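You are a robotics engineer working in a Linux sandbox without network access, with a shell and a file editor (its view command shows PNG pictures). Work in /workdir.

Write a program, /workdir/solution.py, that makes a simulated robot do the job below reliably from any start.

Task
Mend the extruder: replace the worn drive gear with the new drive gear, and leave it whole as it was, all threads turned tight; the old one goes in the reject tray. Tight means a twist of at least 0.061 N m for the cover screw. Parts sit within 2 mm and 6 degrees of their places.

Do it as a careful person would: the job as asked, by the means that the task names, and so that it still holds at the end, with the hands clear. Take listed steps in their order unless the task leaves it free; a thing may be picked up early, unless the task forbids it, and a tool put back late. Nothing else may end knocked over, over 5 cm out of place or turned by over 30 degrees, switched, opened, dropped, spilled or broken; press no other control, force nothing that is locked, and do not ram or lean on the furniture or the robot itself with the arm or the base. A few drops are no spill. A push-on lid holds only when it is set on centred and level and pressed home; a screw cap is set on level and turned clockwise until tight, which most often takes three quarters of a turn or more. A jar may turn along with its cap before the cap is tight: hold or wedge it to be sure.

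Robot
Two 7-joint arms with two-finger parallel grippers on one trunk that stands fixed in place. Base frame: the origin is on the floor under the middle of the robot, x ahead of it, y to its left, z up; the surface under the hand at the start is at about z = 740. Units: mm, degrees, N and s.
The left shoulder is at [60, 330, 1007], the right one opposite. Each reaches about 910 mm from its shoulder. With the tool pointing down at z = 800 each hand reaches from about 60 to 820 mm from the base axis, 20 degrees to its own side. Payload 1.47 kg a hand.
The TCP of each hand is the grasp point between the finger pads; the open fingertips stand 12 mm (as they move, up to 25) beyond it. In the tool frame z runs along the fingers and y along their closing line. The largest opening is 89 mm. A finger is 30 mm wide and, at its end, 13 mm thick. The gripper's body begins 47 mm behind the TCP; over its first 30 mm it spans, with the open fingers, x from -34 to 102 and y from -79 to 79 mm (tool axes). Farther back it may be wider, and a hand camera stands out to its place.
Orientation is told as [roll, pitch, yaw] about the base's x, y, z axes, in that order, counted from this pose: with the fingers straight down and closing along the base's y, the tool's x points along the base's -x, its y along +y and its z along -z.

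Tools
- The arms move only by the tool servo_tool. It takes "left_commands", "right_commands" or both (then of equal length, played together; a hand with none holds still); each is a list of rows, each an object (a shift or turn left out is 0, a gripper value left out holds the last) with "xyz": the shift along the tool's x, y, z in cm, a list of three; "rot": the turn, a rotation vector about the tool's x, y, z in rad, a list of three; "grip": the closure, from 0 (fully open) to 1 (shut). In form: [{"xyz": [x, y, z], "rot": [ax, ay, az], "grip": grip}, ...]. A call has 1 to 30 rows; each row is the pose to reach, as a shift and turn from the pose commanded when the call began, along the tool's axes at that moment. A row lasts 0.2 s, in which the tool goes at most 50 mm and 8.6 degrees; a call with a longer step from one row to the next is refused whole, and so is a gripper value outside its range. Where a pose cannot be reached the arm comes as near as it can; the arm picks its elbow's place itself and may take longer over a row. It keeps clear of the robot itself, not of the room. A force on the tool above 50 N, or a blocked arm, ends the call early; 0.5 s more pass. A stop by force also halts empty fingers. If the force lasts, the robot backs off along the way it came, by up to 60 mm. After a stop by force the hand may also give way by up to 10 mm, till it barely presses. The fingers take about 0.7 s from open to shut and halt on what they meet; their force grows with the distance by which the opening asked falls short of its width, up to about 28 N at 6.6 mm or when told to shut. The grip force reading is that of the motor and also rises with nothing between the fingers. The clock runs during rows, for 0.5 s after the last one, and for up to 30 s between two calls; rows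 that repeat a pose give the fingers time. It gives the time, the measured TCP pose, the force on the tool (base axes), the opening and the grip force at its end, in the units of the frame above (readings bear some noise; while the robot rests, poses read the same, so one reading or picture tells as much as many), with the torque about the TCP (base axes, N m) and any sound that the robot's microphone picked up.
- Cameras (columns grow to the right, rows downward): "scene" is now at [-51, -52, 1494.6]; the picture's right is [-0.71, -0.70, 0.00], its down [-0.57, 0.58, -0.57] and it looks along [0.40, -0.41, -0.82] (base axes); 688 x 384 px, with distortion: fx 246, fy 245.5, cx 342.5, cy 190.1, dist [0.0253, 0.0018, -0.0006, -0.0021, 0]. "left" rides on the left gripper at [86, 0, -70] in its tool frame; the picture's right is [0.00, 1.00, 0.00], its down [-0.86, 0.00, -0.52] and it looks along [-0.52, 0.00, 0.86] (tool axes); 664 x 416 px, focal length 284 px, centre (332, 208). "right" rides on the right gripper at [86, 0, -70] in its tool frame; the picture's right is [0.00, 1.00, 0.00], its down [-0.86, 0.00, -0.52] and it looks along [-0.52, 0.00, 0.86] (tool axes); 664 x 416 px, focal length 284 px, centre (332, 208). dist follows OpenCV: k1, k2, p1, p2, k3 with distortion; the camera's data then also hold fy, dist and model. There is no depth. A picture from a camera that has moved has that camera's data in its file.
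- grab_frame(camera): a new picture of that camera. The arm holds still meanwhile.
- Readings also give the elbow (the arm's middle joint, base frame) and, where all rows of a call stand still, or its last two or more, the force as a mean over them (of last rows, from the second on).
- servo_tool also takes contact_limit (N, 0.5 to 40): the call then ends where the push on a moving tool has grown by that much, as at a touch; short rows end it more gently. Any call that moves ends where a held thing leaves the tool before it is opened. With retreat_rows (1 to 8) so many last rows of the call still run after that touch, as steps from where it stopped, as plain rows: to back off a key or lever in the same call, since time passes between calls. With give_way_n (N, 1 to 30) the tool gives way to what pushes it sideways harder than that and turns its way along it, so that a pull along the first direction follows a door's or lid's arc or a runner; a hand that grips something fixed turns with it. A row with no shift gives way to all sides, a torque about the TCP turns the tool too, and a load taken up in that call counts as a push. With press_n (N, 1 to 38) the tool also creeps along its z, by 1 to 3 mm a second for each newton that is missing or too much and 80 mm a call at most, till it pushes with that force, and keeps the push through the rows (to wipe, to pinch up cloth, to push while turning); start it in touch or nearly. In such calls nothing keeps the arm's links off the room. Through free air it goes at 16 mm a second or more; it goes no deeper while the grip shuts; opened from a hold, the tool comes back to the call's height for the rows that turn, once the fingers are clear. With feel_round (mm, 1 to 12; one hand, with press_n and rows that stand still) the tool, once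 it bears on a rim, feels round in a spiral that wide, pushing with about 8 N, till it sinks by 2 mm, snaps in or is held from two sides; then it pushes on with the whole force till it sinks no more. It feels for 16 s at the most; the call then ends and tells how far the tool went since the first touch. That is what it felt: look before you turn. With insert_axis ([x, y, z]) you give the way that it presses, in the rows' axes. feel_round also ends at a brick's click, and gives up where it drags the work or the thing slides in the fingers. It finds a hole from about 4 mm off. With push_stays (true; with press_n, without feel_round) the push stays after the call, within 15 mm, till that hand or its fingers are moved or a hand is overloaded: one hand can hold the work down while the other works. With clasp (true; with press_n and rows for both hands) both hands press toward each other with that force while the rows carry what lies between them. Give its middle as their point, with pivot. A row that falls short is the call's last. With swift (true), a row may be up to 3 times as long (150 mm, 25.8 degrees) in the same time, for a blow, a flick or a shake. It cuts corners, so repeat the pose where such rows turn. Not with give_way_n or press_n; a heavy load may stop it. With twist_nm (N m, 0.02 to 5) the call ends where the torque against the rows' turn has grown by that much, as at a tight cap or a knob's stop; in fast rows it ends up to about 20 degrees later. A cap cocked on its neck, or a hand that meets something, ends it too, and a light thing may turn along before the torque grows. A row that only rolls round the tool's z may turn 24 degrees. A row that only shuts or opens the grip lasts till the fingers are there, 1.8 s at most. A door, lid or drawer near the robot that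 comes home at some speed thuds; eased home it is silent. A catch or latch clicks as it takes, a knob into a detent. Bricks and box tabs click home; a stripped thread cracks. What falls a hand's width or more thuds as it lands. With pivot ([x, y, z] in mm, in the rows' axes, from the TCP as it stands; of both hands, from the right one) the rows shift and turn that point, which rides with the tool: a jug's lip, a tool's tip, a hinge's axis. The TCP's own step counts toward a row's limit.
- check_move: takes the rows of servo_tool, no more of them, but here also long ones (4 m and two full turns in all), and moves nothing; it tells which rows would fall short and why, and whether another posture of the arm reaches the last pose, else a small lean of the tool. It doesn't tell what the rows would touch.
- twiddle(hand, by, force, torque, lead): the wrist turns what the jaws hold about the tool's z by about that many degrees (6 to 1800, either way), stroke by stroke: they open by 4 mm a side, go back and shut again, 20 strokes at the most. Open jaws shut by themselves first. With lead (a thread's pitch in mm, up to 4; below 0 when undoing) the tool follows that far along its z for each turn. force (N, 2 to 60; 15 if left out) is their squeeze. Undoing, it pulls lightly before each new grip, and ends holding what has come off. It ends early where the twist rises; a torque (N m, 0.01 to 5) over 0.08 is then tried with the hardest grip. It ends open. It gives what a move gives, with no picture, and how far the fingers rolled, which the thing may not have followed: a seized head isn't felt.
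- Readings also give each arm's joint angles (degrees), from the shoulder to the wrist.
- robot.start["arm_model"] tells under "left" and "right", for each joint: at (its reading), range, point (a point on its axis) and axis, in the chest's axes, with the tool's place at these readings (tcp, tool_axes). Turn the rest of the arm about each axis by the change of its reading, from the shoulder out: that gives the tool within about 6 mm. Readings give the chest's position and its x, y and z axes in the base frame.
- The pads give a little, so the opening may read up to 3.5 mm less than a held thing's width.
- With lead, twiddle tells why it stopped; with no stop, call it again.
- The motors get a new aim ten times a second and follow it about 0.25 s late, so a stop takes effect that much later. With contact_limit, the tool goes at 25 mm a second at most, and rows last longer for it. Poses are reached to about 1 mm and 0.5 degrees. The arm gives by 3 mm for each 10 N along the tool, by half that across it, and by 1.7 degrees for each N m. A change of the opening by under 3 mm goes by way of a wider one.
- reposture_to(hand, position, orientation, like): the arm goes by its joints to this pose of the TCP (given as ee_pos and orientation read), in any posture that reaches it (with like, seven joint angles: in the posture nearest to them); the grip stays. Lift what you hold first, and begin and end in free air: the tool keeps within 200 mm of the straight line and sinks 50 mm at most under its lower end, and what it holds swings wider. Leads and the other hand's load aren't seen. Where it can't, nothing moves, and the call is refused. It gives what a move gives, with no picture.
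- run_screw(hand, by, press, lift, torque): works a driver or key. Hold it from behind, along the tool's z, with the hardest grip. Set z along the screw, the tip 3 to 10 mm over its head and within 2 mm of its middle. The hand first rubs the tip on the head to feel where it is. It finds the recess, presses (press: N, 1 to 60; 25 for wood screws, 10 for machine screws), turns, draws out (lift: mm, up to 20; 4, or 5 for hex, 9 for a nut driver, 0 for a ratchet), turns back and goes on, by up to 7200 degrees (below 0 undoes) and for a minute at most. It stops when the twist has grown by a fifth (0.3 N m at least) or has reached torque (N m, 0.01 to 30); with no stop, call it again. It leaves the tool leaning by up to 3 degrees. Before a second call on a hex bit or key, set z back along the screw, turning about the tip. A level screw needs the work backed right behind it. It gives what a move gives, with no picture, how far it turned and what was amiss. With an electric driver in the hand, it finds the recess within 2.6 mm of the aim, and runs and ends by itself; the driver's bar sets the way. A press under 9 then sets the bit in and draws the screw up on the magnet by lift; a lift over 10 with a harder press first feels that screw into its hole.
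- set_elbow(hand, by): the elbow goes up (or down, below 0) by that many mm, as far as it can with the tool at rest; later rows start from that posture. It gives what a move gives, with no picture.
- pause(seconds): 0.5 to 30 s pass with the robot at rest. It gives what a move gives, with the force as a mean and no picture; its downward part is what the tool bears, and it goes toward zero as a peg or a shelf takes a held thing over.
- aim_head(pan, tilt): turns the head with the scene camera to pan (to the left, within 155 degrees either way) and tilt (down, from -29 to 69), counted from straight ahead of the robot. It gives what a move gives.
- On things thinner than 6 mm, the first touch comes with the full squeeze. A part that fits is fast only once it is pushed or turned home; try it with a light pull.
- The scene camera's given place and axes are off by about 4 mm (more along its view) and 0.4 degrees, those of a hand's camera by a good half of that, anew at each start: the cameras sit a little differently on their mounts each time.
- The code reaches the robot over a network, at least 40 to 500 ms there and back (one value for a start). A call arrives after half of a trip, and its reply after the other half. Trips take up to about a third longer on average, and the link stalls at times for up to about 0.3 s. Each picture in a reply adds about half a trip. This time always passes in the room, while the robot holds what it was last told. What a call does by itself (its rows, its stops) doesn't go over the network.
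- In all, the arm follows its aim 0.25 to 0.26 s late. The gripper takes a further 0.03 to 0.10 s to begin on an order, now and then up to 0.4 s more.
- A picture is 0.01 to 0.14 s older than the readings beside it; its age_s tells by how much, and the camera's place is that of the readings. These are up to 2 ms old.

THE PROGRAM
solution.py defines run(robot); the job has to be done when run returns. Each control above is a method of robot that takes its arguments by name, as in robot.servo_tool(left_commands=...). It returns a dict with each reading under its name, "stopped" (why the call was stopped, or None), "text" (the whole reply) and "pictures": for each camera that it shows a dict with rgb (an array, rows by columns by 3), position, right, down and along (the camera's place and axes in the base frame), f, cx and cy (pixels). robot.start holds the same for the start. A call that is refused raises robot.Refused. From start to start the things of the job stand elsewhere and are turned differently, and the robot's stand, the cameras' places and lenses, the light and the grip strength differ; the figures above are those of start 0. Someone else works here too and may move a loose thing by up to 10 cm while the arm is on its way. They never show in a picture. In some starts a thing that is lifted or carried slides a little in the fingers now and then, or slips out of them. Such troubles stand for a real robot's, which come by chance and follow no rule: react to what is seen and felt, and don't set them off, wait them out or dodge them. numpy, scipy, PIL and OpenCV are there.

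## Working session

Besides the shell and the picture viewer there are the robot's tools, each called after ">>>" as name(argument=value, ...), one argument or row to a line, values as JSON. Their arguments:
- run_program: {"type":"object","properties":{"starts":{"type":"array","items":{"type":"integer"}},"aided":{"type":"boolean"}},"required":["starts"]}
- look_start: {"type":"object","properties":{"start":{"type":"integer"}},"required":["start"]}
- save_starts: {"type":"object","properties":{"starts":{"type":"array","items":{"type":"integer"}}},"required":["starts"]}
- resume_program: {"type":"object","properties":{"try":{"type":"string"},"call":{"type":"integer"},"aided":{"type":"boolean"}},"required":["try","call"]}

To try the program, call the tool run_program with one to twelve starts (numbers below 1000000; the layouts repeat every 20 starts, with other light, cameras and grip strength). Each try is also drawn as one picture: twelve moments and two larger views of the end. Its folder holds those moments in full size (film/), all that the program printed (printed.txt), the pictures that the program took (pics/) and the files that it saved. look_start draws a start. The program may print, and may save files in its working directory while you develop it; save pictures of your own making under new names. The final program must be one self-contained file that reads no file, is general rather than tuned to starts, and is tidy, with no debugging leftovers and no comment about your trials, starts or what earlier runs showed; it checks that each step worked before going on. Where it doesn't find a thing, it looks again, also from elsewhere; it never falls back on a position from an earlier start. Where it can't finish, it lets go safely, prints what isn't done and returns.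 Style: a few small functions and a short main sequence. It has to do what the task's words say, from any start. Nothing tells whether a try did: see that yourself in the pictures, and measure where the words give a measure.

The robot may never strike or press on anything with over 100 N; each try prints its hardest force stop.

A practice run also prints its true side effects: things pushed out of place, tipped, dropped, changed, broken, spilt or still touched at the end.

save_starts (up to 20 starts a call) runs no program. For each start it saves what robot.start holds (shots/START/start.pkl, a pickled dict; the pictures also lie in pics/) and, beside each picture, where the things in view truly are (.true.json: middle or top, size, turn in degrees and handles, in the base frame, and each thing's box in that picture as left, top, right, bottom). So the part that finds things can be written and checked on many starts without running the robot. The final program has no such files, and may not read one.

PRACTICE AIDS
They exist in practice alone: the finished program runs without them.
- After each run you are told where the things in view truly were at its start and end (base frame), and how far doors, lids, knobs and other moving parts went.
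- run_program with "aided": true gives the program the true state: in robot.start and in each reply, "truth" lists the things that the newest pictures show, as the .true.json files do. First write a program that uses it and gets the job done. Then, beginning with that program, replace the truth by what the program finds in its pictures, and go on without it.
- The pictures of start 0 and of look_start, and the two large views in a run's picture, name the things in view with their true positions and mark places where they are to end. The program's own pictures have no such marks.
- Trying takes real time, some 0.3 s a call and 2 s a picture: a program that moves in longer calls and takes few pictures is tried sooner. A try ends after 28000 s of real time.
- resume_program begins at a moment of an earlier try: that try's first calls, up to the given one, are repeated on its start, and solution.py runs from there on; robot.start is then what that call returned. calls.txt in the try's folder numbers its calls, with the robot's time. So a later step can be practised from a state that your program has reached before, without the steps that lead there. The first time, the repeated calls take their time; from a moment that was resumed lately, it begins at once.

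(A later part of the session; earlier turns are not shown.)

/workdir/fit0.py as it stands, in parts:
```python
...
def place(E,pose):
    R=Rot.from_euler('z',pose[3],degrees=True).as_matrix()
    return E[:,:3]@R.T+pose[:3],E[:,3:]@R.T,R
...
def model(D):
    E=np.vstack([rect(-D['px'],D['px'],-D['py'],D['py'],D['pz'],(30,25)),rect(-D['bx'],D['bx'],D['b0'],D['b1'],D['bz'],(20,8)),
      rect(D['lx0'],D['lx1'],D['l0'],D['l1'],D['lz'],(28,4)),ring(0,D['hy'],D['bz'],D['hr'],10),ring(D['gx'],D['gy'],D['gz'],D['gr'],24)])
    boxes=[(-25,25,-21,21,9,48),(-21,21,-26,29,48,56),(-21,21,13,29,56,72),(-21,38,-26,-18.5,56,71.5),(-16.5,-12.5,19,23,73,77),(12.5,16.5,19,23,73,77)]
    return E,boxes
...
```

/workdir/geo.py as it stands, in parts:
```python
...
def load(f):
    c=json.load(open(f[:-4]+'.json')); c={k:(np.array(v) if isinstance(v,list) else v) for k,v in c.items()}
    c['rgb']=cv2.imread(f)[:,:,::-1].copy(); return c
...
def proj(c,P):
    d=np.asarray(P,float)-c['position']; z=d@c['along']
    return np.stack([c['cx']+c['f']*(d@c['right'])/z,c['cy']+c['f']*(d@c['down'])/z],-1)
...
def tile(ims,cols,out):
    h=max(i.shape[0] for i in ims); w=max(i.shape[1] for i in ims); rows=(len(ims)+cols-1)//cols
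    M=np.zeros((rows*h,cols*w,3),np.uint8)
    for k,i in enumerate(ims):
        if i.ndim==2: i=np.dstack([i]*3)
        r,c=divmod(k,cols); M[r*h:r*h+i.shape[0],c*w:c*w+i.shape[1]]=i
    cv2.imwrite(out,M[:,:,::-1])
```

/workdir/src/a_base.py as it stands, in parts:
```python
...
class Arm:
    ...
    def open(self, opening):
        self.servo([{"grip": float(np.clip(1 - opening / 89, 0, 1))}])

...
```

```bash
cd /workdir && cat > t4.py <<'E'
import pickle,numpy as np,sys
from scipy.spatial.transform import Rotation as R
np.set_printoptions(suppress=True,linewidth=220,precision=2)
N=np.array([[0,1,0],[-.8557,0,-.5175],[-.5175,0,.8557]]).T
for o in pickle.load(open(sys.argv[1],'rb')):
    g=o[0]; print(g)
    for rd,c,t,q in o[1:]:
        B=c[3:].reshape(3,3).T; A=R.from_euler('xyz',rd[3:],degrees=True).as_matrix()*[-1,1,-1]
        tcp=c[:3]-B@N.T@[85.7,0,-70]
        print('   ',t,'read-goal',rd[:3]-g[:3],'cam-goal',tcp-g[:3],'cam-read',tcp-rd[:3],'rot',np.degrees(R.from_matrix(B@N.T@A.T).as_rotvec()))
E
python t4.py runs/023_start0/L.pkl; grep -n -i "stop" runs/023_start0/calls.txt | cut -c1-300; ls runs/023_start0/pics | tail -3; cat runs/023_start0/pics/004_right.json 2>/dev/null | head -c 600
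```

```text
[ 430. -100.  980.    0.    0.]
    4.5 read-goal [-0.7  0.5 -1. ] cam-goal [-0.87  0.92 -0.91] cam-read [-0.17  0.42  0.09] rot [-0.03 -0.01 -0.04]
    5.7 read-goal [-0.2  0.3 -0.8] cam-goal [-0.64  1.25 -0.58] cam-read [-0.44  0.95  0.22] rot [ 0.   -0.02 -0.08]
    8.0 read-goal [-0.2  0.3 -0.8] cam-goal [-0.64  1.25 -0.58] cam-read [-0.44  0.95  0.22] rot [ 0.   -0.02 -0.08]
[ 430. -100.  950.    0.    0.]
    8.9 read-goal [0.2 0.4 0.2] cam-goal [-0.58  0.56 -0.65] cam-read [-0.78  0.16 -0.85] rot [ 0.    0.1  -0.05]
    10.1 read-goal [-0.1  0.2  0. ] cam-goal [-0.59  0.62  0.03] cam-read [-0.49  0.42  0.03] rot [ 0.04  0.03 -0.06]
    12.4 read-goal [-0.1  0.2  0. ] cam-goal [-0.59  0.61 -0.05] cam-read [-0.49  0.41 -0.05] rot [ 0.04  0.03 -0.06]
[ 431. -100.  950.    0.    0.]
    13.3 read-goal [-0.3 -0.7  0. ] cam-goal [-0.79  0.05  0.05] cam-read [-0.49  0.75  0.05] rot [ 0.04  0.03 -0.08]
    14.5 read-goal [-0.4 -0.6  0. ] cam-goal [-0.89  0.12  0.05] cam-read [-0.49  0.72  0.05] rot [ 0.04  0.03 -0.07]
    16.8 read-goal [-0.4 -0.6  0. ] cam-goal [-0.89  0.12  0.05] cam-read [-0.49  0.72  0.05] rot [ 0.04  0.03 -0.07]
[431. -99. 950.   0.   0.]
    17.7 read-goal [0.2 0.6 0.1] cam-goal [-0.04  1.25 -0.21] cam-read [-0.24  0.65 -0.31] rot [-0.   -0.   -0.06]
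    18.9 read-goal [0.3 0.5 0.1] cam-goal [ 0.07  1.15 -0.21] cam-read [-0.23  0.65 -0.31] rot [-0.   -0.01 -0.06]
    21.2 read-goal [0.3 0.5 0. ] cam-goal [ 0.07  1.15 -0.21] cam-read [-0.23  0.65 -0.21] rot [-0.   -0.01 -0.06]
[431. -99. 949.   0.   0.]
    22.1 read-goal [-0.2 -0.2  1.1] cam-goal [-0.48  0.61  0.72] cam-read [-0.28  0.81 -0.38] rot [-0.05  0.02 -0.05]
    23.4 read-goal [-0.4 -0.2  1.1] cam-goal [-0.5   0.65  0.75] cam-read [-0.1   0.85 -0.35] rot [ 0.05  0.03 -0.07]
    25.6 read-goal [-0.4 -0.2  1. ] cam-goal [-0.5   0.65  0.75] cam-read [-0.1   0.85 -0.25] rot [ 0.05  0.03 -0.07]
[400.   0. 950.  20.  45.]
    27.7 read-goal [ 0.6 -0.4 -0.4] cam-goal [-0.56  0.4  -0.58] cam-read [-1.16  0.8  -0.18] rot [0.   0.06 0.03]
    28.9 read-goal [ 0.6 -0.3 -0.5] cam-goal [-0.    0.04 -0.68] cam-read [-0.6   0.34 -0.18] rot [-0.    0.02 -0.09]
    31.2 read-goal [ 0.5 -0.3 -0.6] cam-goal [-0.01  0.04 -0.68] cam-read [-0.51  0.34 -0.08] rot [ 0.    0.03 -0.09]
[400.   0. 930.  20.  45.]
    32.2 read-goal [-0.1  0.2  0.3] cam-goal [-0.6   0.57  0.12] cam-read [-0.5   0.37 -0.18] rot [ 0.02  0.03 -0.01]
    33.5 read-goal [0.  0.2 0.2] cam-goal [-0.62  0.65  0.23] cam-read [-0.62  0.45  0.03] rot [ 0.    0.03 -0.11]
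    35.7 read-goal [0.  0.2 0.2] cam-goal [-0.62  0.65  0.23] cam-read [-0.62  0.45  0.03] rot [ 0.    0.03 -0.11]
[400.   1. 930.  20.  45.]
    36.6 read-goal [ 0.  -0.7  0.3] cam-goal [-0.62 -0.03  0.38] cam-read [-0.62  0.67  0.08] rot [ 0.05  0.02 -0.02]
    37.9 read-goal [ 0.  -0.7  0.2] cam-goal [-0.67 -0.02  0.28] cam-read [-0.67  0.68  0.08] rot [-0.01  0.03 -0.09]
    40.1 read-goal [ 0.  -0.7  0.2] cam-goal [-0.66 -0.02  0.3 ] cam-read [-0.66  0.68  0.1 ] rot [-0.01  0.02 -0.09]
[ 350. -250.  950.  -40.   30.]
    42.6 read-goal [-1.   1.   1.5] cam-goal [-1.06  1.4   1.29] cam-read [-0.06  0.4  -0.21] rot [-0.15  0.05 -0.1 ]
    43.9 read-goal [-1.   0.8  1.3] cam-goal [-1.24  1.57  1.21] cam-read [-0.24  0.77 -0.09] rot [-0.04  0.06 -0.11]
    46.1 read-goal [-1.   0.9  1.3] cam-goal [-1.24  1.57  1.21] cam-read [-0.24  0.67 -0.09] rot [-0.04  0.06 -0.11]
[ 350. -250.  940.  -40.   30.]
    47.1 read-goal [ 0.3  0.3 -0.1] cam-goal [-0.48  0.95 -0.18] cam-read [-0.78  0.65 -0.08] rot [ 0.02  0.02 -0.06]
    48.3 read-goal [0.3 0.2 0.1] cam-goal [-0.41  1.01  0.01] cam-read [-0.71  0.81 -0.09] rot [-0.02  0.04 -0.1 ]
    50.5 read-goal [0.3 0.2 0.1] cam-goal [-0.42  1.01  0.02] cam-read [-0.72  0.81 -0.08] rot [-0.02  0.04 -0.1 ]
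[500. 100. 960.  90.  30.]
    54.1 read-goal [ -43.  -103.    -6.1] cam-goal [ -43.61 -102.78   -6.49] cam-read [-0.61  0.22 -0.39] rot [-0.13  0.17 -0.05]
    55.4 read-goal [ -43.3 -103.4   -6.6] cam-goal [ -43.71 -102.9    -6.64] cam-read [-0.41  0.5  -0.04] rot [-0.03  0.02 -0.11]
    57.6 read-goal [ -43.3 -103.5   -6.6] cam-goal [ -43.71 -102.98   -6.64] cam-read [-0.41  0.52 -0.04] rot [-0.03  0.02 -0.11]
[500. 100. 950.  90.  30.]
    59.0 read-goal [-29.9 -68.8   3.8] cam-goal [-30.43 -68.73   3.46] cam-read [-0.53  0.07 -0.34] rot [-0.01 -0.   -0.04]
    60.2 read-goal [-29.8 -68.9   3.8] cam-goal [-30.43 -68.75   3.47] cam-read [-0.63  0.15 -0.33] rot [ 0.01  0.08 -0.08]
    62.4 read-goal [-29.8 -68.9   3.8] cam-goal [-30.43 -68.75   3.47] cam-read [-0.63  0.15 -0.33] rot [ 0.01  0.08 -0.08]
083_right.png
085_scene.json
085_scene.png
```

View /workdir/runs/023_start0/film.png

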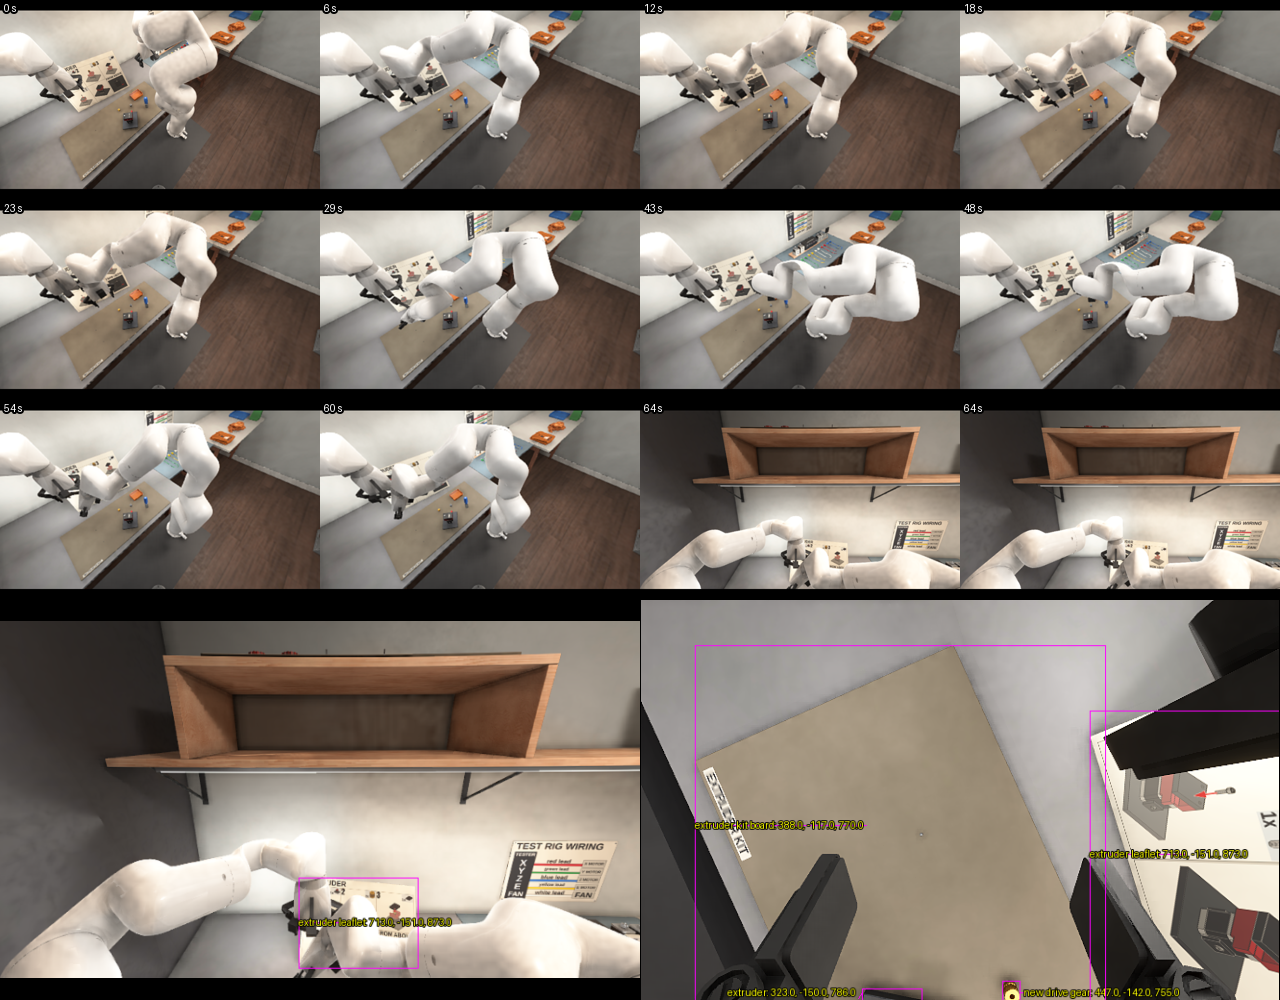

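```bash
cd /workdir && ls runs/007_start2/*.pkl runs/009_start2/*.pkl runs/011_start2/*.pkl runs/012_start2/*.pkl runs/014_start2/*.pkl runs/015_start2/*.pkl | xargs -n1 basename | tr '\n' ' '; python - <<'E'
import pickle,glob,cv2,numpy as np
from geo import *
ims=[]
def crop(c,P,half=48):
    c={k:(np.array(v) if isinstance(v,list) else v) for k,v in c.items()}
    u,v=proj(c,P); d=(np.array(P)-c['position'])@c['along']; r=half*284/d; s=200/r
    return cv2.warpAffine(c['rgb'],np.array([[s,0,200-s*u],[0,s,200-s*v]]),(400,400),flags=cv2.INTER_CUBIC)
for f in sorted(glob.glob('runs/007_start2/*open.pkl'))[:4]:
    c,t,d=pickle.load(open(f,'rb')); ims.append(crop(c,[437,26,815]))
for f in ['runs/021_start8/06_screw.pkl','runs/021_start9/08_lean.pkl','runs/021_start13/07_screw.pkl','runs/021_start6/05_over.pkl']:
    d=pickle.load(open(f,'rb')); ims.append(crop(d['pic'],d['all']['extruder']['centre'][:2]+[825]))
tile(ims,4,'v/a.png')
E
```

```text
01_rel.pkl 02_over.pkl 03_cov.pkl 04_covup.pkl 05_covdown.pkl 06_covdown.pkl 07_covdown.pkl 08_open.pkl 09_open.pkl 10_open.pkl 11_open.pkl 12_open.pkl 13_open.pkl 14_open.pkl 01_pre.pkl 02_pre.pkl 03_shut.pkl 04_up.pkl 05_up.pkl 06_tray.pkl 07_tray.pkl 08_empty.pkl 09_empty.pkl 10_empty.pkl 01_gear.pkl 02_gear.pkl 03_gear.pkl 04_held.pkl 05_held.pkl 06_in.pkl 01_rel.pkl 02_rel.pkl 03_rel.pkl 04_cov.pkl 05_cov.pkl 06_cov.pkl 07_cov.pkl 08_held.pkl 09_held.pkl 10_on.pkl 01_press.pkl 02_press.pkl 03_rel.pkl 04_cov.pkl 05_cov.pkl 06_held.pkl 07_held.pkl 08_on.pkl 09_on.pkl 10_on.pkl 11_on.pkl 01_screw.pkl 02_screw.pkl 03_screw.pkl 04_screw.pkl 
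```

View /workdir/v/a.png

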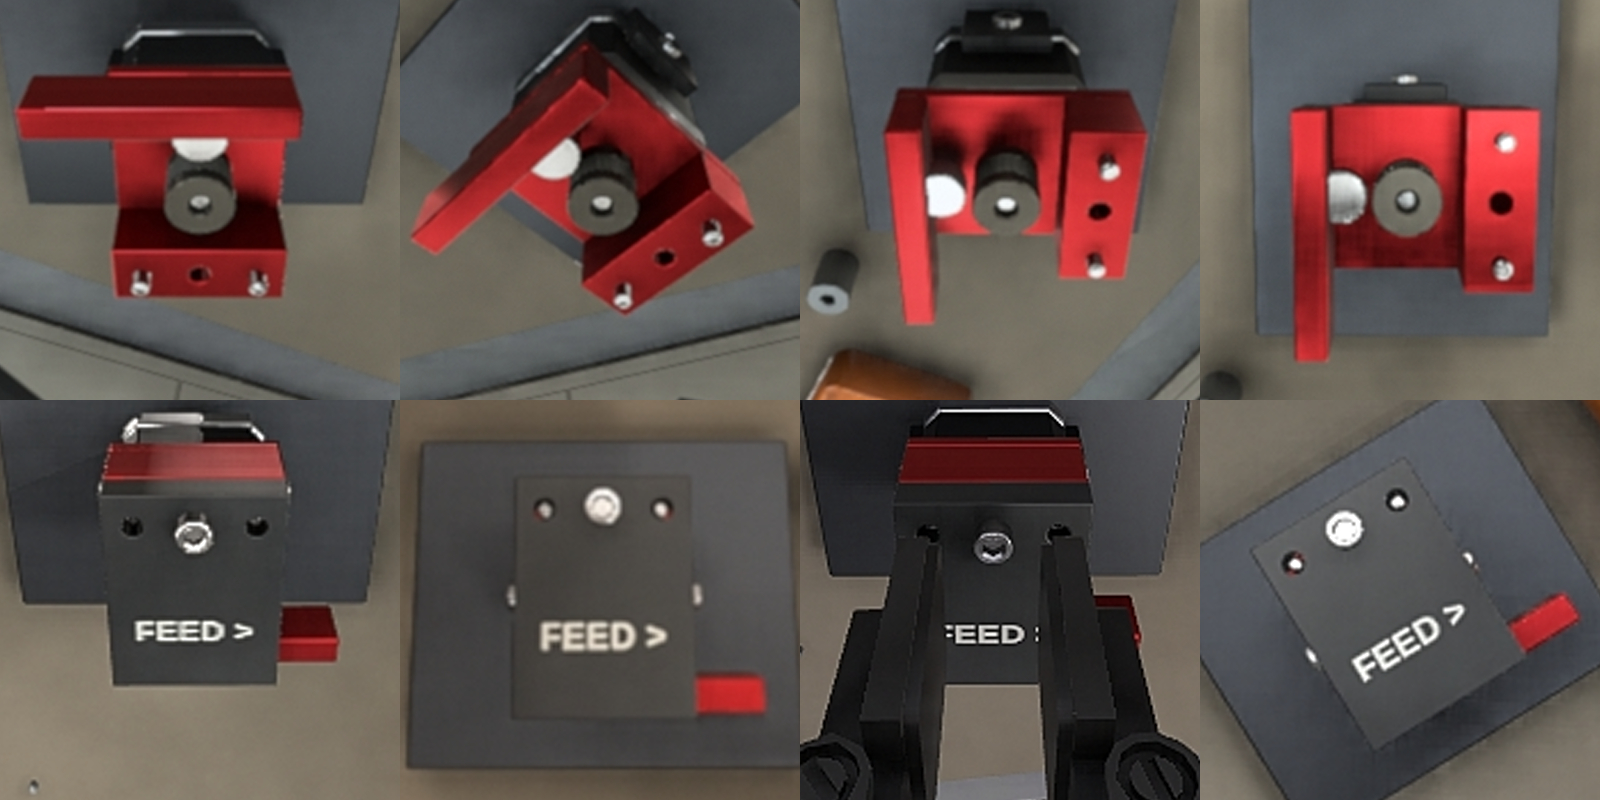

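```bash
cd /workdir && python - <<'E'
import pickle,glob,cv2,numpy as np
from geo import *
ims=[]
for f in '009_start2/03_shut 009_start2/05_up 009_start2/07_tray 009_start2/08_empty 011_start2/02_gear 011_start2/04_held 011_start2/05_held 012_start2/01_rel 014_start2/03_rel 014_start2/04_cov 014_start2/06_held 014_start2/07_held'.split():
    c,t,d=pickle.load(open('runs/'+f+'.pkl','rb')); ims.append(cv2.resize(c['rgb'][110:330,222:442],None,fx=1.8,fy=1.8,interpolation=cv2.INTER_CUBIC))
tile(ims,4,'v/a.png')
E
```

```text
(no output)
```

View /workdir/v/a.png

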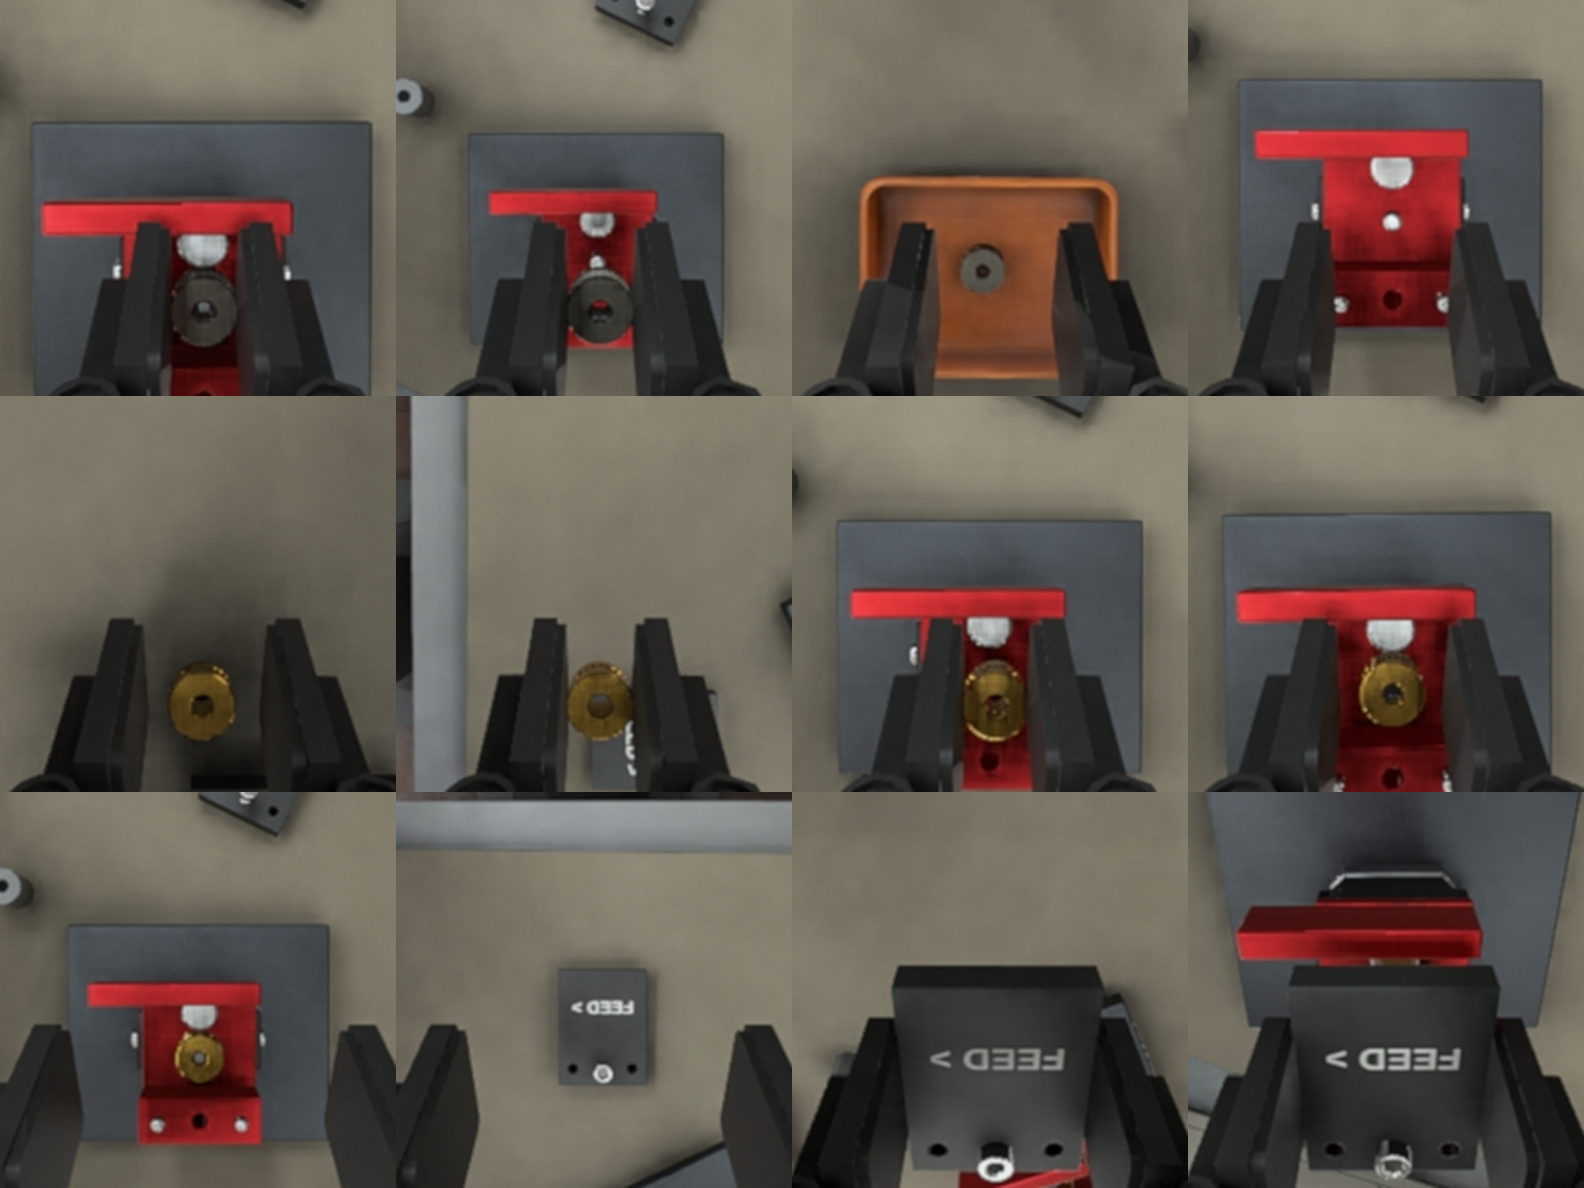

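```bash
cd /workdir && mkdir -p old && mv ex*.py t?.py fit?.py old/ && mv src/a_base.py old/a_base_v1.py && cp old/fit0.py . && cat > src/a_base.py <<'E'
"""Swap the extruder's worn drive gear for the new one.

Places of things and poses of hands are 4 x 4 frames in the base frame. A hand's heading points
to the camera's side of the gripper, and its fingers lean towards it. Units: mm, degrees, N.
"""
import itertools

import cv2
import numpy as np
from numpy.linalg import inv, norm
from scipy.spatial.transform import Rotation


class Stuck(Exception):
    """The job cannot go on."""


# ------------------------------------------------------------------ frames

def wrap(angle):
    return (angle + 180.0) % 360.0 - 180.0


def bearing(vector):
    return np.degrees(np.arctan2(vector[1], vector[0]))


def frame(x=0.0, y=0.0, z=0.0, yaw=0.0):
    c, s = np.cos(np.radians(yaw)), np.sin(np.radians(yaw))
    return np.array([[c, -s, 0, x], [s, c, 0, y], [0, 0, 1, z], [0, 0, 0, 1.0]])


def hand(x=0.0, y=0.0, z=0.0, heading=0.0, lean=0.0):
    c, s = np.cos(np.radians(lean)), np.sin(np.radians(lean))
    return frame(x, y, z, heading) @ [[c, 0, s, 0], [0, -1, 0, 0], [s, 0, -c, 0], [0, 0, 0, 1]]


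def nudge(change):
    """The frame of a shift and a rotation vector."""
    result = frame(*change[:3])
    result[:3, :3] = cv2.Rodrigues(np.radians(change[3:]).astype(float))[0]
    return result


def rotation_of(axes):
    return Rotation.from_matrix(axes[:3, :3]).as_rotvec(degrees=True)


def carry(place, points):
    return np.asarray(points, float) @ place[:3, :3].T + place[:3, 3]


def raised(pose, by):
    return frame(z=by) @ pose


def apart(one, other):
    return norm(one[:3, 3] - other[:3, 3])


def line(start, goal, step=40.0):
    """Poses from the start (left out) to the goal, in even steps."""
    turn, shift = rotation_of(inv(start) @ goal), (inv(start) @ goal)[:3, 3]
    count = int(max(norm(shift) / step, norm(turn) / 7.5)) + 1
    return [start @ nudge(np.r_[shift, turn] * k / count) for k in range(1, count + 1)]


# ------------------------------------------------------------------ shapes

UNSEEN, TAN, GREY, RED, ORANGE, BRASS, BLUE, WHITE = range(8)


def outline(box, round_, spacing):
    """Points round a box or the cylinder in it, seen from above, with their outward normals."""
    middle, half = (box[1:4:2] + box[0:4:2]) / 2, (box[1:4:2] - box[0:4:2]) / 2
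    if round_:
        angles = np.linspace(0, 2 * np.pi, max(8, int(2 * np.pi * half[0] / spacing)), endpoint=False)
        normals = np.c_[np.cos(angles), np.sin(angles)]
        return middle + half * normals, normals
    points, normals = [], []
    for normal in np.array([[1, 0], [0, 1], [-1, 0], [0, -1]]):
        along = half * np.abs(normal[::-1])
        ticks = np.linspace(-1, 1, 3 + int(2 * along.sum() / spacing))[1:-1]
        points.append(middle + half * normal + ticks[:, None] * along)
        normals.append(np.tile(normal, (len(ticks), 1)))
    return np.vstack(points), np.vstack(normals)


def lifted(points, z):
    return np.c_[points, np.broadcast_to(z, len(points))]


class Part:
    """An upright box (x0, x1, y0, y1, z0, z1) of one colour, or the cylinder that fills it.

    `rims` are the heights of its sharp outlines; a part without a colour is a hole or a marking.
    """

    def __init__(self, box, colour=None, rims=(), round_=False):
        self.box, self.colour, self.rims, self.round = np.array(box, float), colour, rims, round_

    def skin(self, spacing):
        """Points on the top and the sides, kept off the edges."""
        inner = self.box + np.array([1, -1] * 3) * np.repeat(np.minimum(np.diff(self.box)[::2] / 4, 3), 2)
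        ticks = [np.linspace(a, b, 2 + int((b - a) / spacing)) for a, b in inner.reshape(3, 2)]
        top = outline(inner, True, spacing)[0] if self.round else np.array(list(itertools.product(*ticks[:2])))
        ring = outline(self.box, self.round, spacing)[0]
        return np.vstack([lifted(top, self.box[5])] + [lifted(ring, z) for z in ticks[2]])

    def hides(self, points, eye, margin):
        """Which of the points lie behind the part, grown by the margin, as seen from the eye."""
        box, way = self.box + np.outer(margin, [-1, 1] * 3), eye - points + 1e-9
        ends = np.sort([(box[:, 0::2] - points) / way, (box[:, 1::2] - points) / way], axis=0)
        enter, leave = np.maximum(ends[0].max(1), 0), ends[1].min(1)
        if self.round:
            off = points[:, :2] - (box[:, 0:4:2] + box[:, 1:4:2]) / 2
            nearest = np.clip(-(off * way[:, :2]).sum(1) / (way[:, :2] ** 2).sum(1), enter, leave)
            return (enter < leave) & (norm(off + nearest[:, None] * way[:, :2], axis=1) < (box[:, 1] - box[:, 0]) / 2)
        return enter < leave


def disc(x, y, radius, z0, z1, colour=None, rims=()):
    return Part((x - radius, x + radius, y - radius, y + radius, z0, z1), colour, rims, round_=True)


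class Model:
    """How a thing looks: spots of known colour on it and round its foot, and points on its edges."""

    def __init__(self, parts, spacing, ground=TAN, turn=360):
        self.parts, self.turn, self.spacing = parts, turn, spacing
        self.solids = [part for part in parts if part.colour]
        foot = parts[0].box + np.array([-1, 1, -1, 1, 0, 0]) * spacing * 0.7
        groups = [(part.skin(spacing / (2 if part.colour in (RED, WHITE) else 1)), part.colour) for part in self.solids]
        groups += [(lifted(outline(foot, parts[0].round, spacing)[0], foot[4]), ground)] if ground else []
        self.spots = np.vstack([points for points, _ in groups])
        self.colours = np.concatenate([np.full(len(points), colour) for points, colour in groups])
        rims = [(*outline(part.box, part.round, 1.5 if part.round else 2.5), z) for part in parts for z in part.rims]
        self.edges = np.vstack([lifted(points, z) for points, _, z in rims])
        self.normals = np.vstack([lifted(normals, 0) for _, normals, _ in rims])

    def visible(self, points, eye):
        hidden = np.zeros(len(points), bool)
        for part in self.solids:
            on_it = np.all((points > part.box[0::2] - 0.6) & (points < part.box[1::2] + 0.6), axis=1)
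            hidden |= part.hides(points, eye, np.where(on_it, -0.05, 0.8))
        return ~hidden


def cover_parts(z):
    holes = [disc(x, 21, 2.4, z, z + 9, rims=[z + 9]) for x in (-14.3, 14.3)]
    return [Part((-21, 21, -26, 29, z, z + 9), GREY, [z, z + 9]), Part((-14, 5, -13, -9, z + 8, z + 9.1), WHITE)] + holes


def gear_parts(z, colour):
    return [disc(0, 0, 8, z, z + 15, colour, [z, z + 15]), disc(0, 0, 2.6, z, z + 15, rims=[z + 15])]


BODY = [Part((-60, 60, -50, 50, 0, 12), GREY, [0, 12]),
        Part((-26, 26, -21, 21, 12, 48), GREY),
        Part((-21, 21, -26, 29, 48, 56), RED, [48]),
        Part((-21, 21, 13, 29, 56, 72), RED, [72]),
        Part((-21, 38, -26.2, -18.3, 56, 71.6), RED, [71.6])]
SCREW_HEAD = disc(0, 21, 4.25, 81, 86, GREY, [86])
CLOSED = Model(BODY + cover_parts(72) + [SCREW_HEAD], 9)
OPENED = Model(BODY + [disc(0, 21, 2.6, 56, 72, rims=[72])], 9)
COVER = Model(cover_parts(0), 6)
GEAR = Model(gear_parts(0, BRASS), 3.5, turn=0)
TRAY = Model([Part((-45, 45, -35, 35, 0, 22), ORANGE, [22])], 9, turn=180)
DRIVER = Model([disc(0, 0, 12, 55, 120, BLUE, [120])], 9, ground=None, turn=0)
BOARD = Model([Part((-160, 160, -350, 350, -8, 0), TAN, [0])], 25, ground=GREY, turn=180)
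E
cat > src/b_vision.py <<'E'


# ------------------------------------------------------------------ seeing

def tip_reach(opening):
    """How far the fingertips stand beyond the TCP."""
    return np.interp(opening, [0, 8, 18, 27, 40, 53, 71, 89], [24.3, 24.9, 25.3, 25.1, 24.2, 22.2, 18.6, 12.3])


def finger_boxes(opening):
    half, tip = opening / 2, tip_reach(opening)
    one = [(-9, 9, half, half + 7, tip - 20, tip), (-15, 15, half, half + 13, tip - 60, tip - 18),
           (-18, 18, half + 3, half + 26, tip - 75, tip - 45)]
    return np.array(one + [(x0, x1, -y1, -y0, z0, z1) for x0, x1, y0, y1, z0, z1 in one])


CAMERA = np.array([[0, -0.8557, -0.5175, 85.7], [1, 0, 0, 0], [0, -0.5175, 0.8557, -70], [0, 0, 0, 1]])


class View:
    """A hand camera's picture, its pixels sorted by colour; the board serves as the colour standard."""

    def __init__(self, picture, mount, opening, board, inset=15):
        self.image = picture["rgb"].astype(np.float32)
        self.focal, self.centre = picture["f"], np.array([picture["cx"], picture["cy"]])
        self.given = np.eye(4)
        self.given[:3] = np.array([picture[key] for key in ("right", "down", "along", "position")]).T
        self.camera = self.given @ mount
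        self.free = np.ones(self.image.shape[:2], np.uint8)
        for box in finger_boxes(opening):
            corners = self.project(list(itertools.product(*box.reshape(3, 2))), CAMERA @ mount)
            cv2.fillConvexPoly(self.free, cv2.convexHull(corners.astype(np.int32)), 0)
        self.free = cv2.erode(self.free, np.ones((5, 5)), borderValue=0)
        self.sort_colours(board, inset)

    def project(self, points, camera=None):
        local = carry(inv(self.camera if camera is None else camera), points)
        return self.centre + self.focal * local[..., :2] / np.maximum(local[..., 2:], 1)

    def sample(self, layer, points):
        pixels = np.clip(self.project(points) + 0.5, 0, np.array(layer.shape[1::-1]) - 1).astype(int)
        return layer[pixels[..., 1], pixels[..., 0]]

    def sort_colours(self, board, inset):
        red, green, blue = np.log(cv2.GaussianBlur(self.image, (0, 0), 0.7) + 8).transpose(2, 0, 1)
        tones = np.dstack([red - green, green - blue, (red + green + blue) / 3])
        grid = np.stack(np.meshgrid(np.arange(inset - 160, 160 - inset, 4), np.arange(inset - 350, 350 - inset, 4), 0), -1)
        grid = carry(board, grid.reshape(-1, 3))
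        samples = self.sample(tones, grid)[self.sample(self.free, grid) > 0]
        redder, yellower, lighter = (tones - np.median(samples if len(samples) else tones.reshape(-1, 3), 0)).transpose(2, 0, 1)
        self.colours = self.free * np.select(
            [(redder > 0.3) & (yellower < 0.15 * redder), (yellower > 0.14) & (yellower > 1.7 * redder),
             redder > 0.2, (redder < -0.35) & (yellower < -0.35), (redder + yellower > -0.11) & (lighter < 0.4)],
            [RED, BRASS, ORANGE, BLUE, TAN], GREY).astype(np.uint8)
        self.lighter = lighter

    def find_edges(self, model, place, reach):
        """Points on the model's edges, where the picture has them, and the edges' normals there."""
        eye = carry(inv(place), self.camera[:3, 3])
        usable = model.visible(model.edges, eye) & (self.sample(self.free, carry(place, model.edges)) > 0)
        points, normals = model.edges[usable], model.normals[usable]
        pixels = self.project(carry(place, points))
        along = self.project(carry(place, points + 0.1 * np.cross(normals, [0, 0, 1]))) - pixels
        along /= norm(along, axis=1, keepdims=True)
        across = along[:, ::-1] * [-1, 1]
        if not len(points):
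            return points, pixels, across
        ticks = np.arange(-reach - 1, reach + 1.01, 0.25)
        rungs = [pixels[:, None] + ticks[:, None] * across[:, None] + k * along[:, None] for k in (-0.8, 0, 0.8)]
        profile = sum(cv2.remap(self.image, rung.astype(np.float32), None, cv2.INTER_CUBIC) for rung in rungs) / 3
        slope, ticks = norm(profile[:, 4:] - profile[:, :-4], axis=2), ticks[3:-3]
        before, here, after = slope[:, :-2], slope[:, 1:-1], slope[:, 2:]
        strength = ((here > before) & (here >= after)) * here * np.exp(-0.5 * (ticks / reach) ** 2)
        offsets = ticks + 0.125 * (before - after) / np.minimum(before - 2 * here + after, -1e-6)
        offset, found = offsets[np.arange(len(points)), strength.argmax(1)], strength.max(1) > 5
        return points[found], (pixels + offset[:, None] * across)[found], across[found]


def likeness(views, model, place, shifts=np.zeros((1, 3)), from_above=False):
    """How well the colours bear out the thing at this place, at most 1; one figure for each shift of it."""
    score, weight = 0, 0
    for view in views:
        eye = np.array([0, 0, 1e4]) if from_above else carry(inv(place), view.camera[:3, 3])
        visible = model.visible(model.spots, eye)
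        wanted = model.colours[visible]
        weights = 1 / np.sqrt(np.bincount(wanted)[wanted])
        weights /= weights.sum()
        points = carry(place, model.spots[visible]) + shifts[:, None]
        seen = view.sample(view.colours, points)
        right = seen == wanted
        if WHITE in wanted:
            right[:, wanted == WHITE] = view.sample(view.lighter, points[:, wanted == WHITE]) > -0.2
        score = score + (right & (seen > 0)) @ weights
        weight = weight + (seen > 0) @ weights
    return score / np.maximum(weight, 0.6)


def search(views, model, around, reach, step, turn, **options):
    """The best match on a level grid of places round a given one, and its likeness."""
    ticks = [np.arange(-(r // step), r // step + 1) * step for r in np.broadcast_to(reach, 2)]
    shifts = np.stack(np.meshgrid(*ticks, 0), -1).reshape(-1, 3) @ around[:3, :3].T
    turn_step = np.degrees(step / model.parts[0].box[1]) * 1.3
    count = int(min(turn, model.turn / 2) / turn_step + 0.5)
    places = [around @ frame(yaw=k * turn_step) for k in range(-count, count + 1)]
    scores = np.array([likeness(views, model, place, shifts, **options) for place in places])
    turns, moves = np.nonzero(scores >= scores.max() - 1e-6)
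    middle = len(turns) // 2
    return frame(*shifts[moves[middle]]) @ places[turns[middle]], scores.max()


def fit(views, model, place, slack, mount_slack=np.zeros(6), reaches=(4, 3, 2, 2, 1.5)):
    """Lay the model's edges on those in the pictures, within the slack of each shift and turn.

    Returns the place, the correction of the camera's mount, and each picture's misfit in pixels.
    """
    slack, cameras = np.r_[slack, mount_slack], [view.camera for view in views]
    loose, change = np.diag(slack)[slack > 0], np.zeros(np.count_nonzero(slack))

    def misfits(change):
        moved, mount = place @ nudge((change @ loose)[:6]), nudge((change @ loose)[6:])
        return [((view.project(carry(moved, points), camera @ mount) - pixels) * across).sum(1)
                for view, camera, (points, pixels, across) in zip(views, cameras, edges)]

    for reach in reaches:
        edges = [view.find_edges(model, place @ nudge((change @ loose)[:6]), reach) for view in views]
        for _ in range(3):
            misfit = np.concatenate(misfits(change))
            slopes = np.array([np.concatenate(misfits(change + 0.01 * unit)) - misfit for unit in np.eye(len(change))]) / 0.01
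            weighted = slopes / (1 + (4 * misfit / reach) ** 2)
            change -= np.linalg.solve(weighted @ slopes.T + np.eye(len(change)), weighted @ misfit + change)
        for view, camera in zip(views, cameras):
            view.camera = camera @ nudge((change @ loose)[6:])
    for view, camera in zip(views, cameras):
        view.camera = camera
    errors = [np.median(np.abs(part)) if len(part) > 8 else np.inf for part in misfits(change)]
    return place @ nudge((change @ loose)[:6]), nudge((change @ loose)[6:]), errors
E
cat > dv.py <<'E'
import pickle,glob,time,sys
exec(open('src/a_base.py').read()+open('src/b_vision.py').read())
from geo import tile
np.set_printoptions(suppress=True,linewidth=200,precision=2)
PAL=np.array([[0,0,0],[200,180,120],[110,110,110],[255,0,0],[255,140,0],[255,255,0],[0,0,255],[255,255,255]],np.uint8)
def tf(t,z=748): return frame(t['centre'][0],t['centre'][1],z,t['yaw'])
def desc(P): return np.r_[P[:3,3],bearing(P[:,0])]
def err(P,Q,m=360):
    e=desc(P)-desc(Q); e[3]=(e[3]+m/2)%m-m/2 if m else 0; return e
def draw(v,model,P,size=400,half=70,spots=False):
    c=carry(P,(model.edges.max(0)+model.edges.min(0))/2); u=v.project(c); d=carry(inv(v.camera),c)[2]; s=size/2/(half*284/d)
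    im=cv2.warpAffine(v.image.astype(np.uint8),np.array([[s,0,size/2-s*u[0]],[0,s,size/2-s*u[1]]]),(size,size),flags=cv2.INTER_CUBIC)
    eye=carry(inv(P),v.camera[:3,3])
    if spots:
        ok=model.visible(model.spots,eye); pts=carry(P,model.spots[ok]); seen=v.sample(v.colours,pts)
        for p,a,b in zip((v.project(pts)-u)*s+size/2,seen,model.colours[ok]):
            if a: cv2.circle(im,tuple(np.round(p).astype(int)),2,(0,255,0) if a==b else (255,0,255),-1)
        return im
    pts,pix,ac=v.find_edges(model,P,1.5)
    for p in (v.project(carry(P,pts))-u)*s+size/2: cv2.circle(im,tuple(np.round(p).astype(int)),1,(0,255,0),-1)
    return im
E
python - <<'E'
exec(open('/workdir/dv.py').read())
ims=[]
for f in ['runs/021_start0/03_survey.pkl','runs/021_start8/07_screw.pkl','runs/021_start13/04_survey.pkl']:
    d=pickle.load(open(f,'rb')); B=tf(d['all']['extruder kit board'])@frame(yaw=90)
    t=time.time(); v=View(d['pic'],np.eye(4),d['opening'],B); print(time.time()-t)
    im=v.image.astype(np.uint8).copy(); cs,_=cv2.findContours(v.free,cv2.RETR_LIST,cv2.CHAIN_APPROX_NONE); cv2.drawContours(im,cs,-1,(0,255,0),1)
    ims+=[im,PAL[v.colours]]
tile(ims,2,'v/a.png')
E
```

```text
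0.061075687408447266
0.04963231086730957
0.04686689376831055
```

View /workdir/v/a.png

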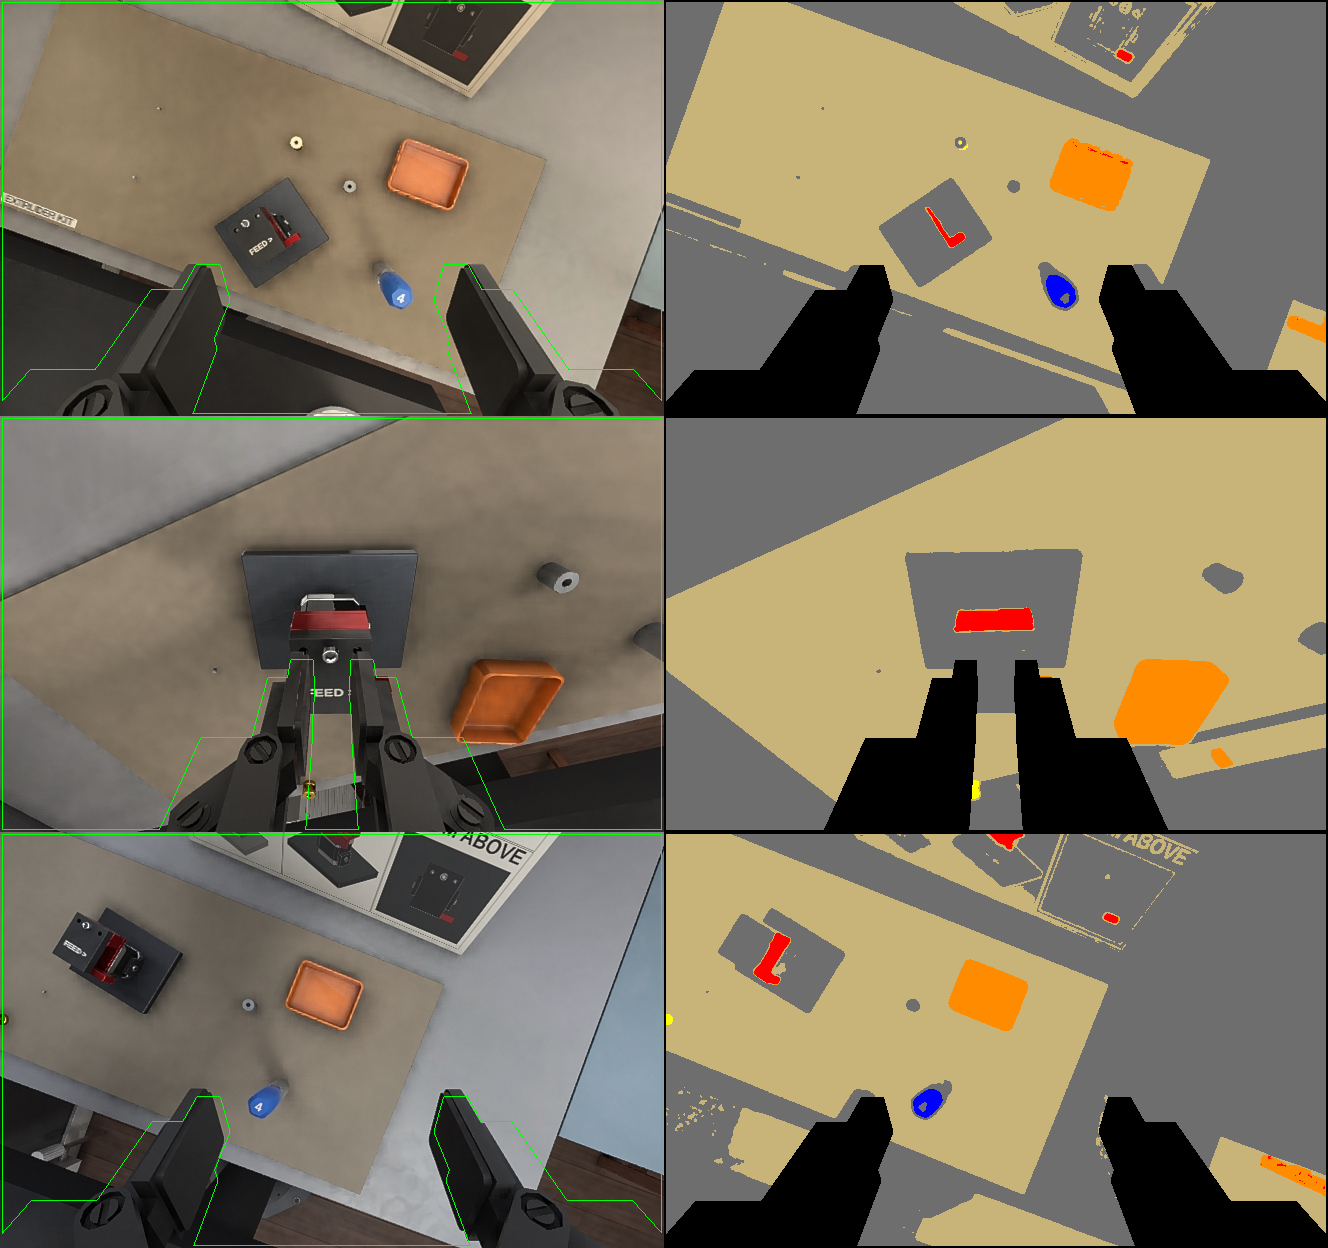

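```bash
cd /workdir && python - <<'E'
s=open('src/b_vision.py').read()
a=s.index("        self.colours = self.free * np.select("); b=s.index("        self.lighter = lighter")
s=s[:a]+'''        rules = {RED: (redder > 0.3) & (yellower < 0.15 * redder),
                 BRASS: (yellower > np.where(lighter > 0.45, -0.03, 0.14)) & (yellower > 1.7 * redder),
                 ORANGE: redder > 0.2,
                 BLUE: (redder < -0.35) & (yellower < -0.35),
                 TAN: (redder + yellower > -0.11) & (lighter < 0.45)}
        self.colours = self.free * np.select(list(rules.values()), list(rules), GREY).astype(np.uint8)
'''+s[b:]
open('src/b_vision.py','w').write(s)
E
cat > t1.py <<'E'
exec(open('/workdir/dv.py').read())
def sweep(views,model,B,step,margin=0):
    P,s=search(views,model,B,(160+margin,350+margin),step,180,from_above=True)
    P,s2=search(views,model,P,2*step,step/3,20)
    return P,np.array([s,s2])
for s in (0,1,3,6,7,8,9,12,13,14,16,19):
    D=[pickle.load(open(f,'rb')) for f in sorted(glob.glob(f'runs/021_start{s}/*survey.pkl'))]; T=D[-1]['all']
    t=time.time()
    B=frame(470,0,748); V=[View(d['pic'],np.eye(4),d['opening'],B,70) for d in D]
    B,sb=search(V,BOARD,B,(200,300),25,15); B,sb=search(V,BOARD,B,25,6,4)
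    V=[View(d['pic'],np.eye(4),d['opening'],B) for d in D]
    o=[f'{s} B',err(B,tf(T['extruder kit board'])@frame(yaw=90))[[0,1,3]].round(),round(sb,2)]
    for n,m,st in(('extruder',CLOSED,10),('new drive gear',GEAR,3),('reject tray',TRAY,10),('hex screwdriver',DRIVER,6)):
        P,sc=sweep(V,m,B,st); o+=[n[0],err(P,tf(T[n]),m.turn)[[0,1,3]].round(),sc]
    print(*o,round(time.time()-t,1))
print([len(m.spots) for m in(CLOSED,OPENED,COVER,GEAR,TRAY,DRIVER,BOARD)],[len(m.edges) for m in(CLOSED,OPENED,COVER,GEAR,TRAY,DRIVER,BOARD)])
E
python t1.py
```

```text
0 B [ 1. -2.  1.] 0.9 e [-1. -1. -0.] [0.77 0.86] n [ 1. -1.  0.] [0.67 0.82] r [ 2. -5. -3.] [0.76 0.91] h [-3. -9.  0.] [0.77 0.78] 25.0
1 B [1. 2. 0.] 0.88 e [-69. 337. -37.] [0.74 0.62] n [ 0. -2.  0.] [0.76 0.85] r [-2.  2.  2.] [0.81 0.93] h [-5.  0.  0.] [0.7  0.58] 23.7
3 B [5. 1. 0.] 0.86 e [ 1.  1. -2.] [0.76 0.82] n [-1.  4.  0.] [0.69 0.81] r [ 2.  0. -2.] [0.77 0.94] h [-3. -3.  0.] [0.71 0.79] 26.2
6 B [1. 0. 2.] 0.88 e [ -96. -465.  -51.] [0.74 0.63] n [1. 2. 0.] [0.76 0.88] r [ 0.  4. -1.] [0.87 0.96] h [ 0. -2.  0.] [0.64 0.74] 22.6
7 B [2. 7. 1.] 0.89 e [ 29. 413. -38.] [0.76 0.54] n [3. 1. 0.] [0.77 0.99] r [ 1.  2. -2.] [0.77 0.94] h [-2.  0.  0.] [0.78 0.72] 21.7
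8 B [8. 1. 0.] 0.88 e [ 4.  2. -1.] [0.79 0.88] n [4. 1. 0.] [0.58 0.79] r [-1.  2.  3.] [0.78 0.94] h [1. 1. 0.] [0.59 0.63] 22.7
9 B [4. 3. 0.] 0.9 e [-0.  1.  2.] [0.69 0.8 ] n [1. 0. 0.] [0.85 0.97] r [ 4. -0. -2.] [0.8  0.95] h [-4. -1.  0.] [0.74 0.72] 22.4
12 B [4. 1. 1.] 0.89 e [-107.  433.  -44.] [0.77 0.62] n [0. 3. 0.] [0.79 0.89] r [ 5.  3. -3.] [0.8  0.97] h [-2.  4.  0.] [0.68 0.58] 20.9
13 B [1. 3. 2.] 0.88 e [3. 4. 2.] [0.78 0.85] n [2. 2. 0.] [0.82 0.9 ] r [2. 2. 0.] [0.76 0.89] h [0. 3. 0.] [0.65 0.59] 19.7
14 B [-2.  2. -1.] 0.88 e [ -65. -416.  -63.] [0.74 0.67] n [ 0. -2.  0.] [0.73 0.8 ] r [-4.  5. -2.] [0.8  0.94] h [-4. -3.  0.] [0.77 0.76] 20.3
16 B [-2. -3. -1.] 0.89 e [ 2.  1. -0.] [0.79 0.82] n [-3.  1.  0.] [0.74 0.81] r [-1. -1.  3.] [0.8  0.95] h [ 2. -8.  0.] [0.58 0.76] 20.5
19 B [-1.  5. -1.] 0.88 e [ 1.  2. -2.] [0.82 0.88] n [1. 4. 0.] [0.78 0.9 ] r [2. 4. 3.] [0.81 0.92] h [-6.  0.  0.] [0.63 0.59] 19.5
[1144, 998, 240, 82, 257, 72, 664] [741, 554, 180, 76, 132, 50, 820]
```

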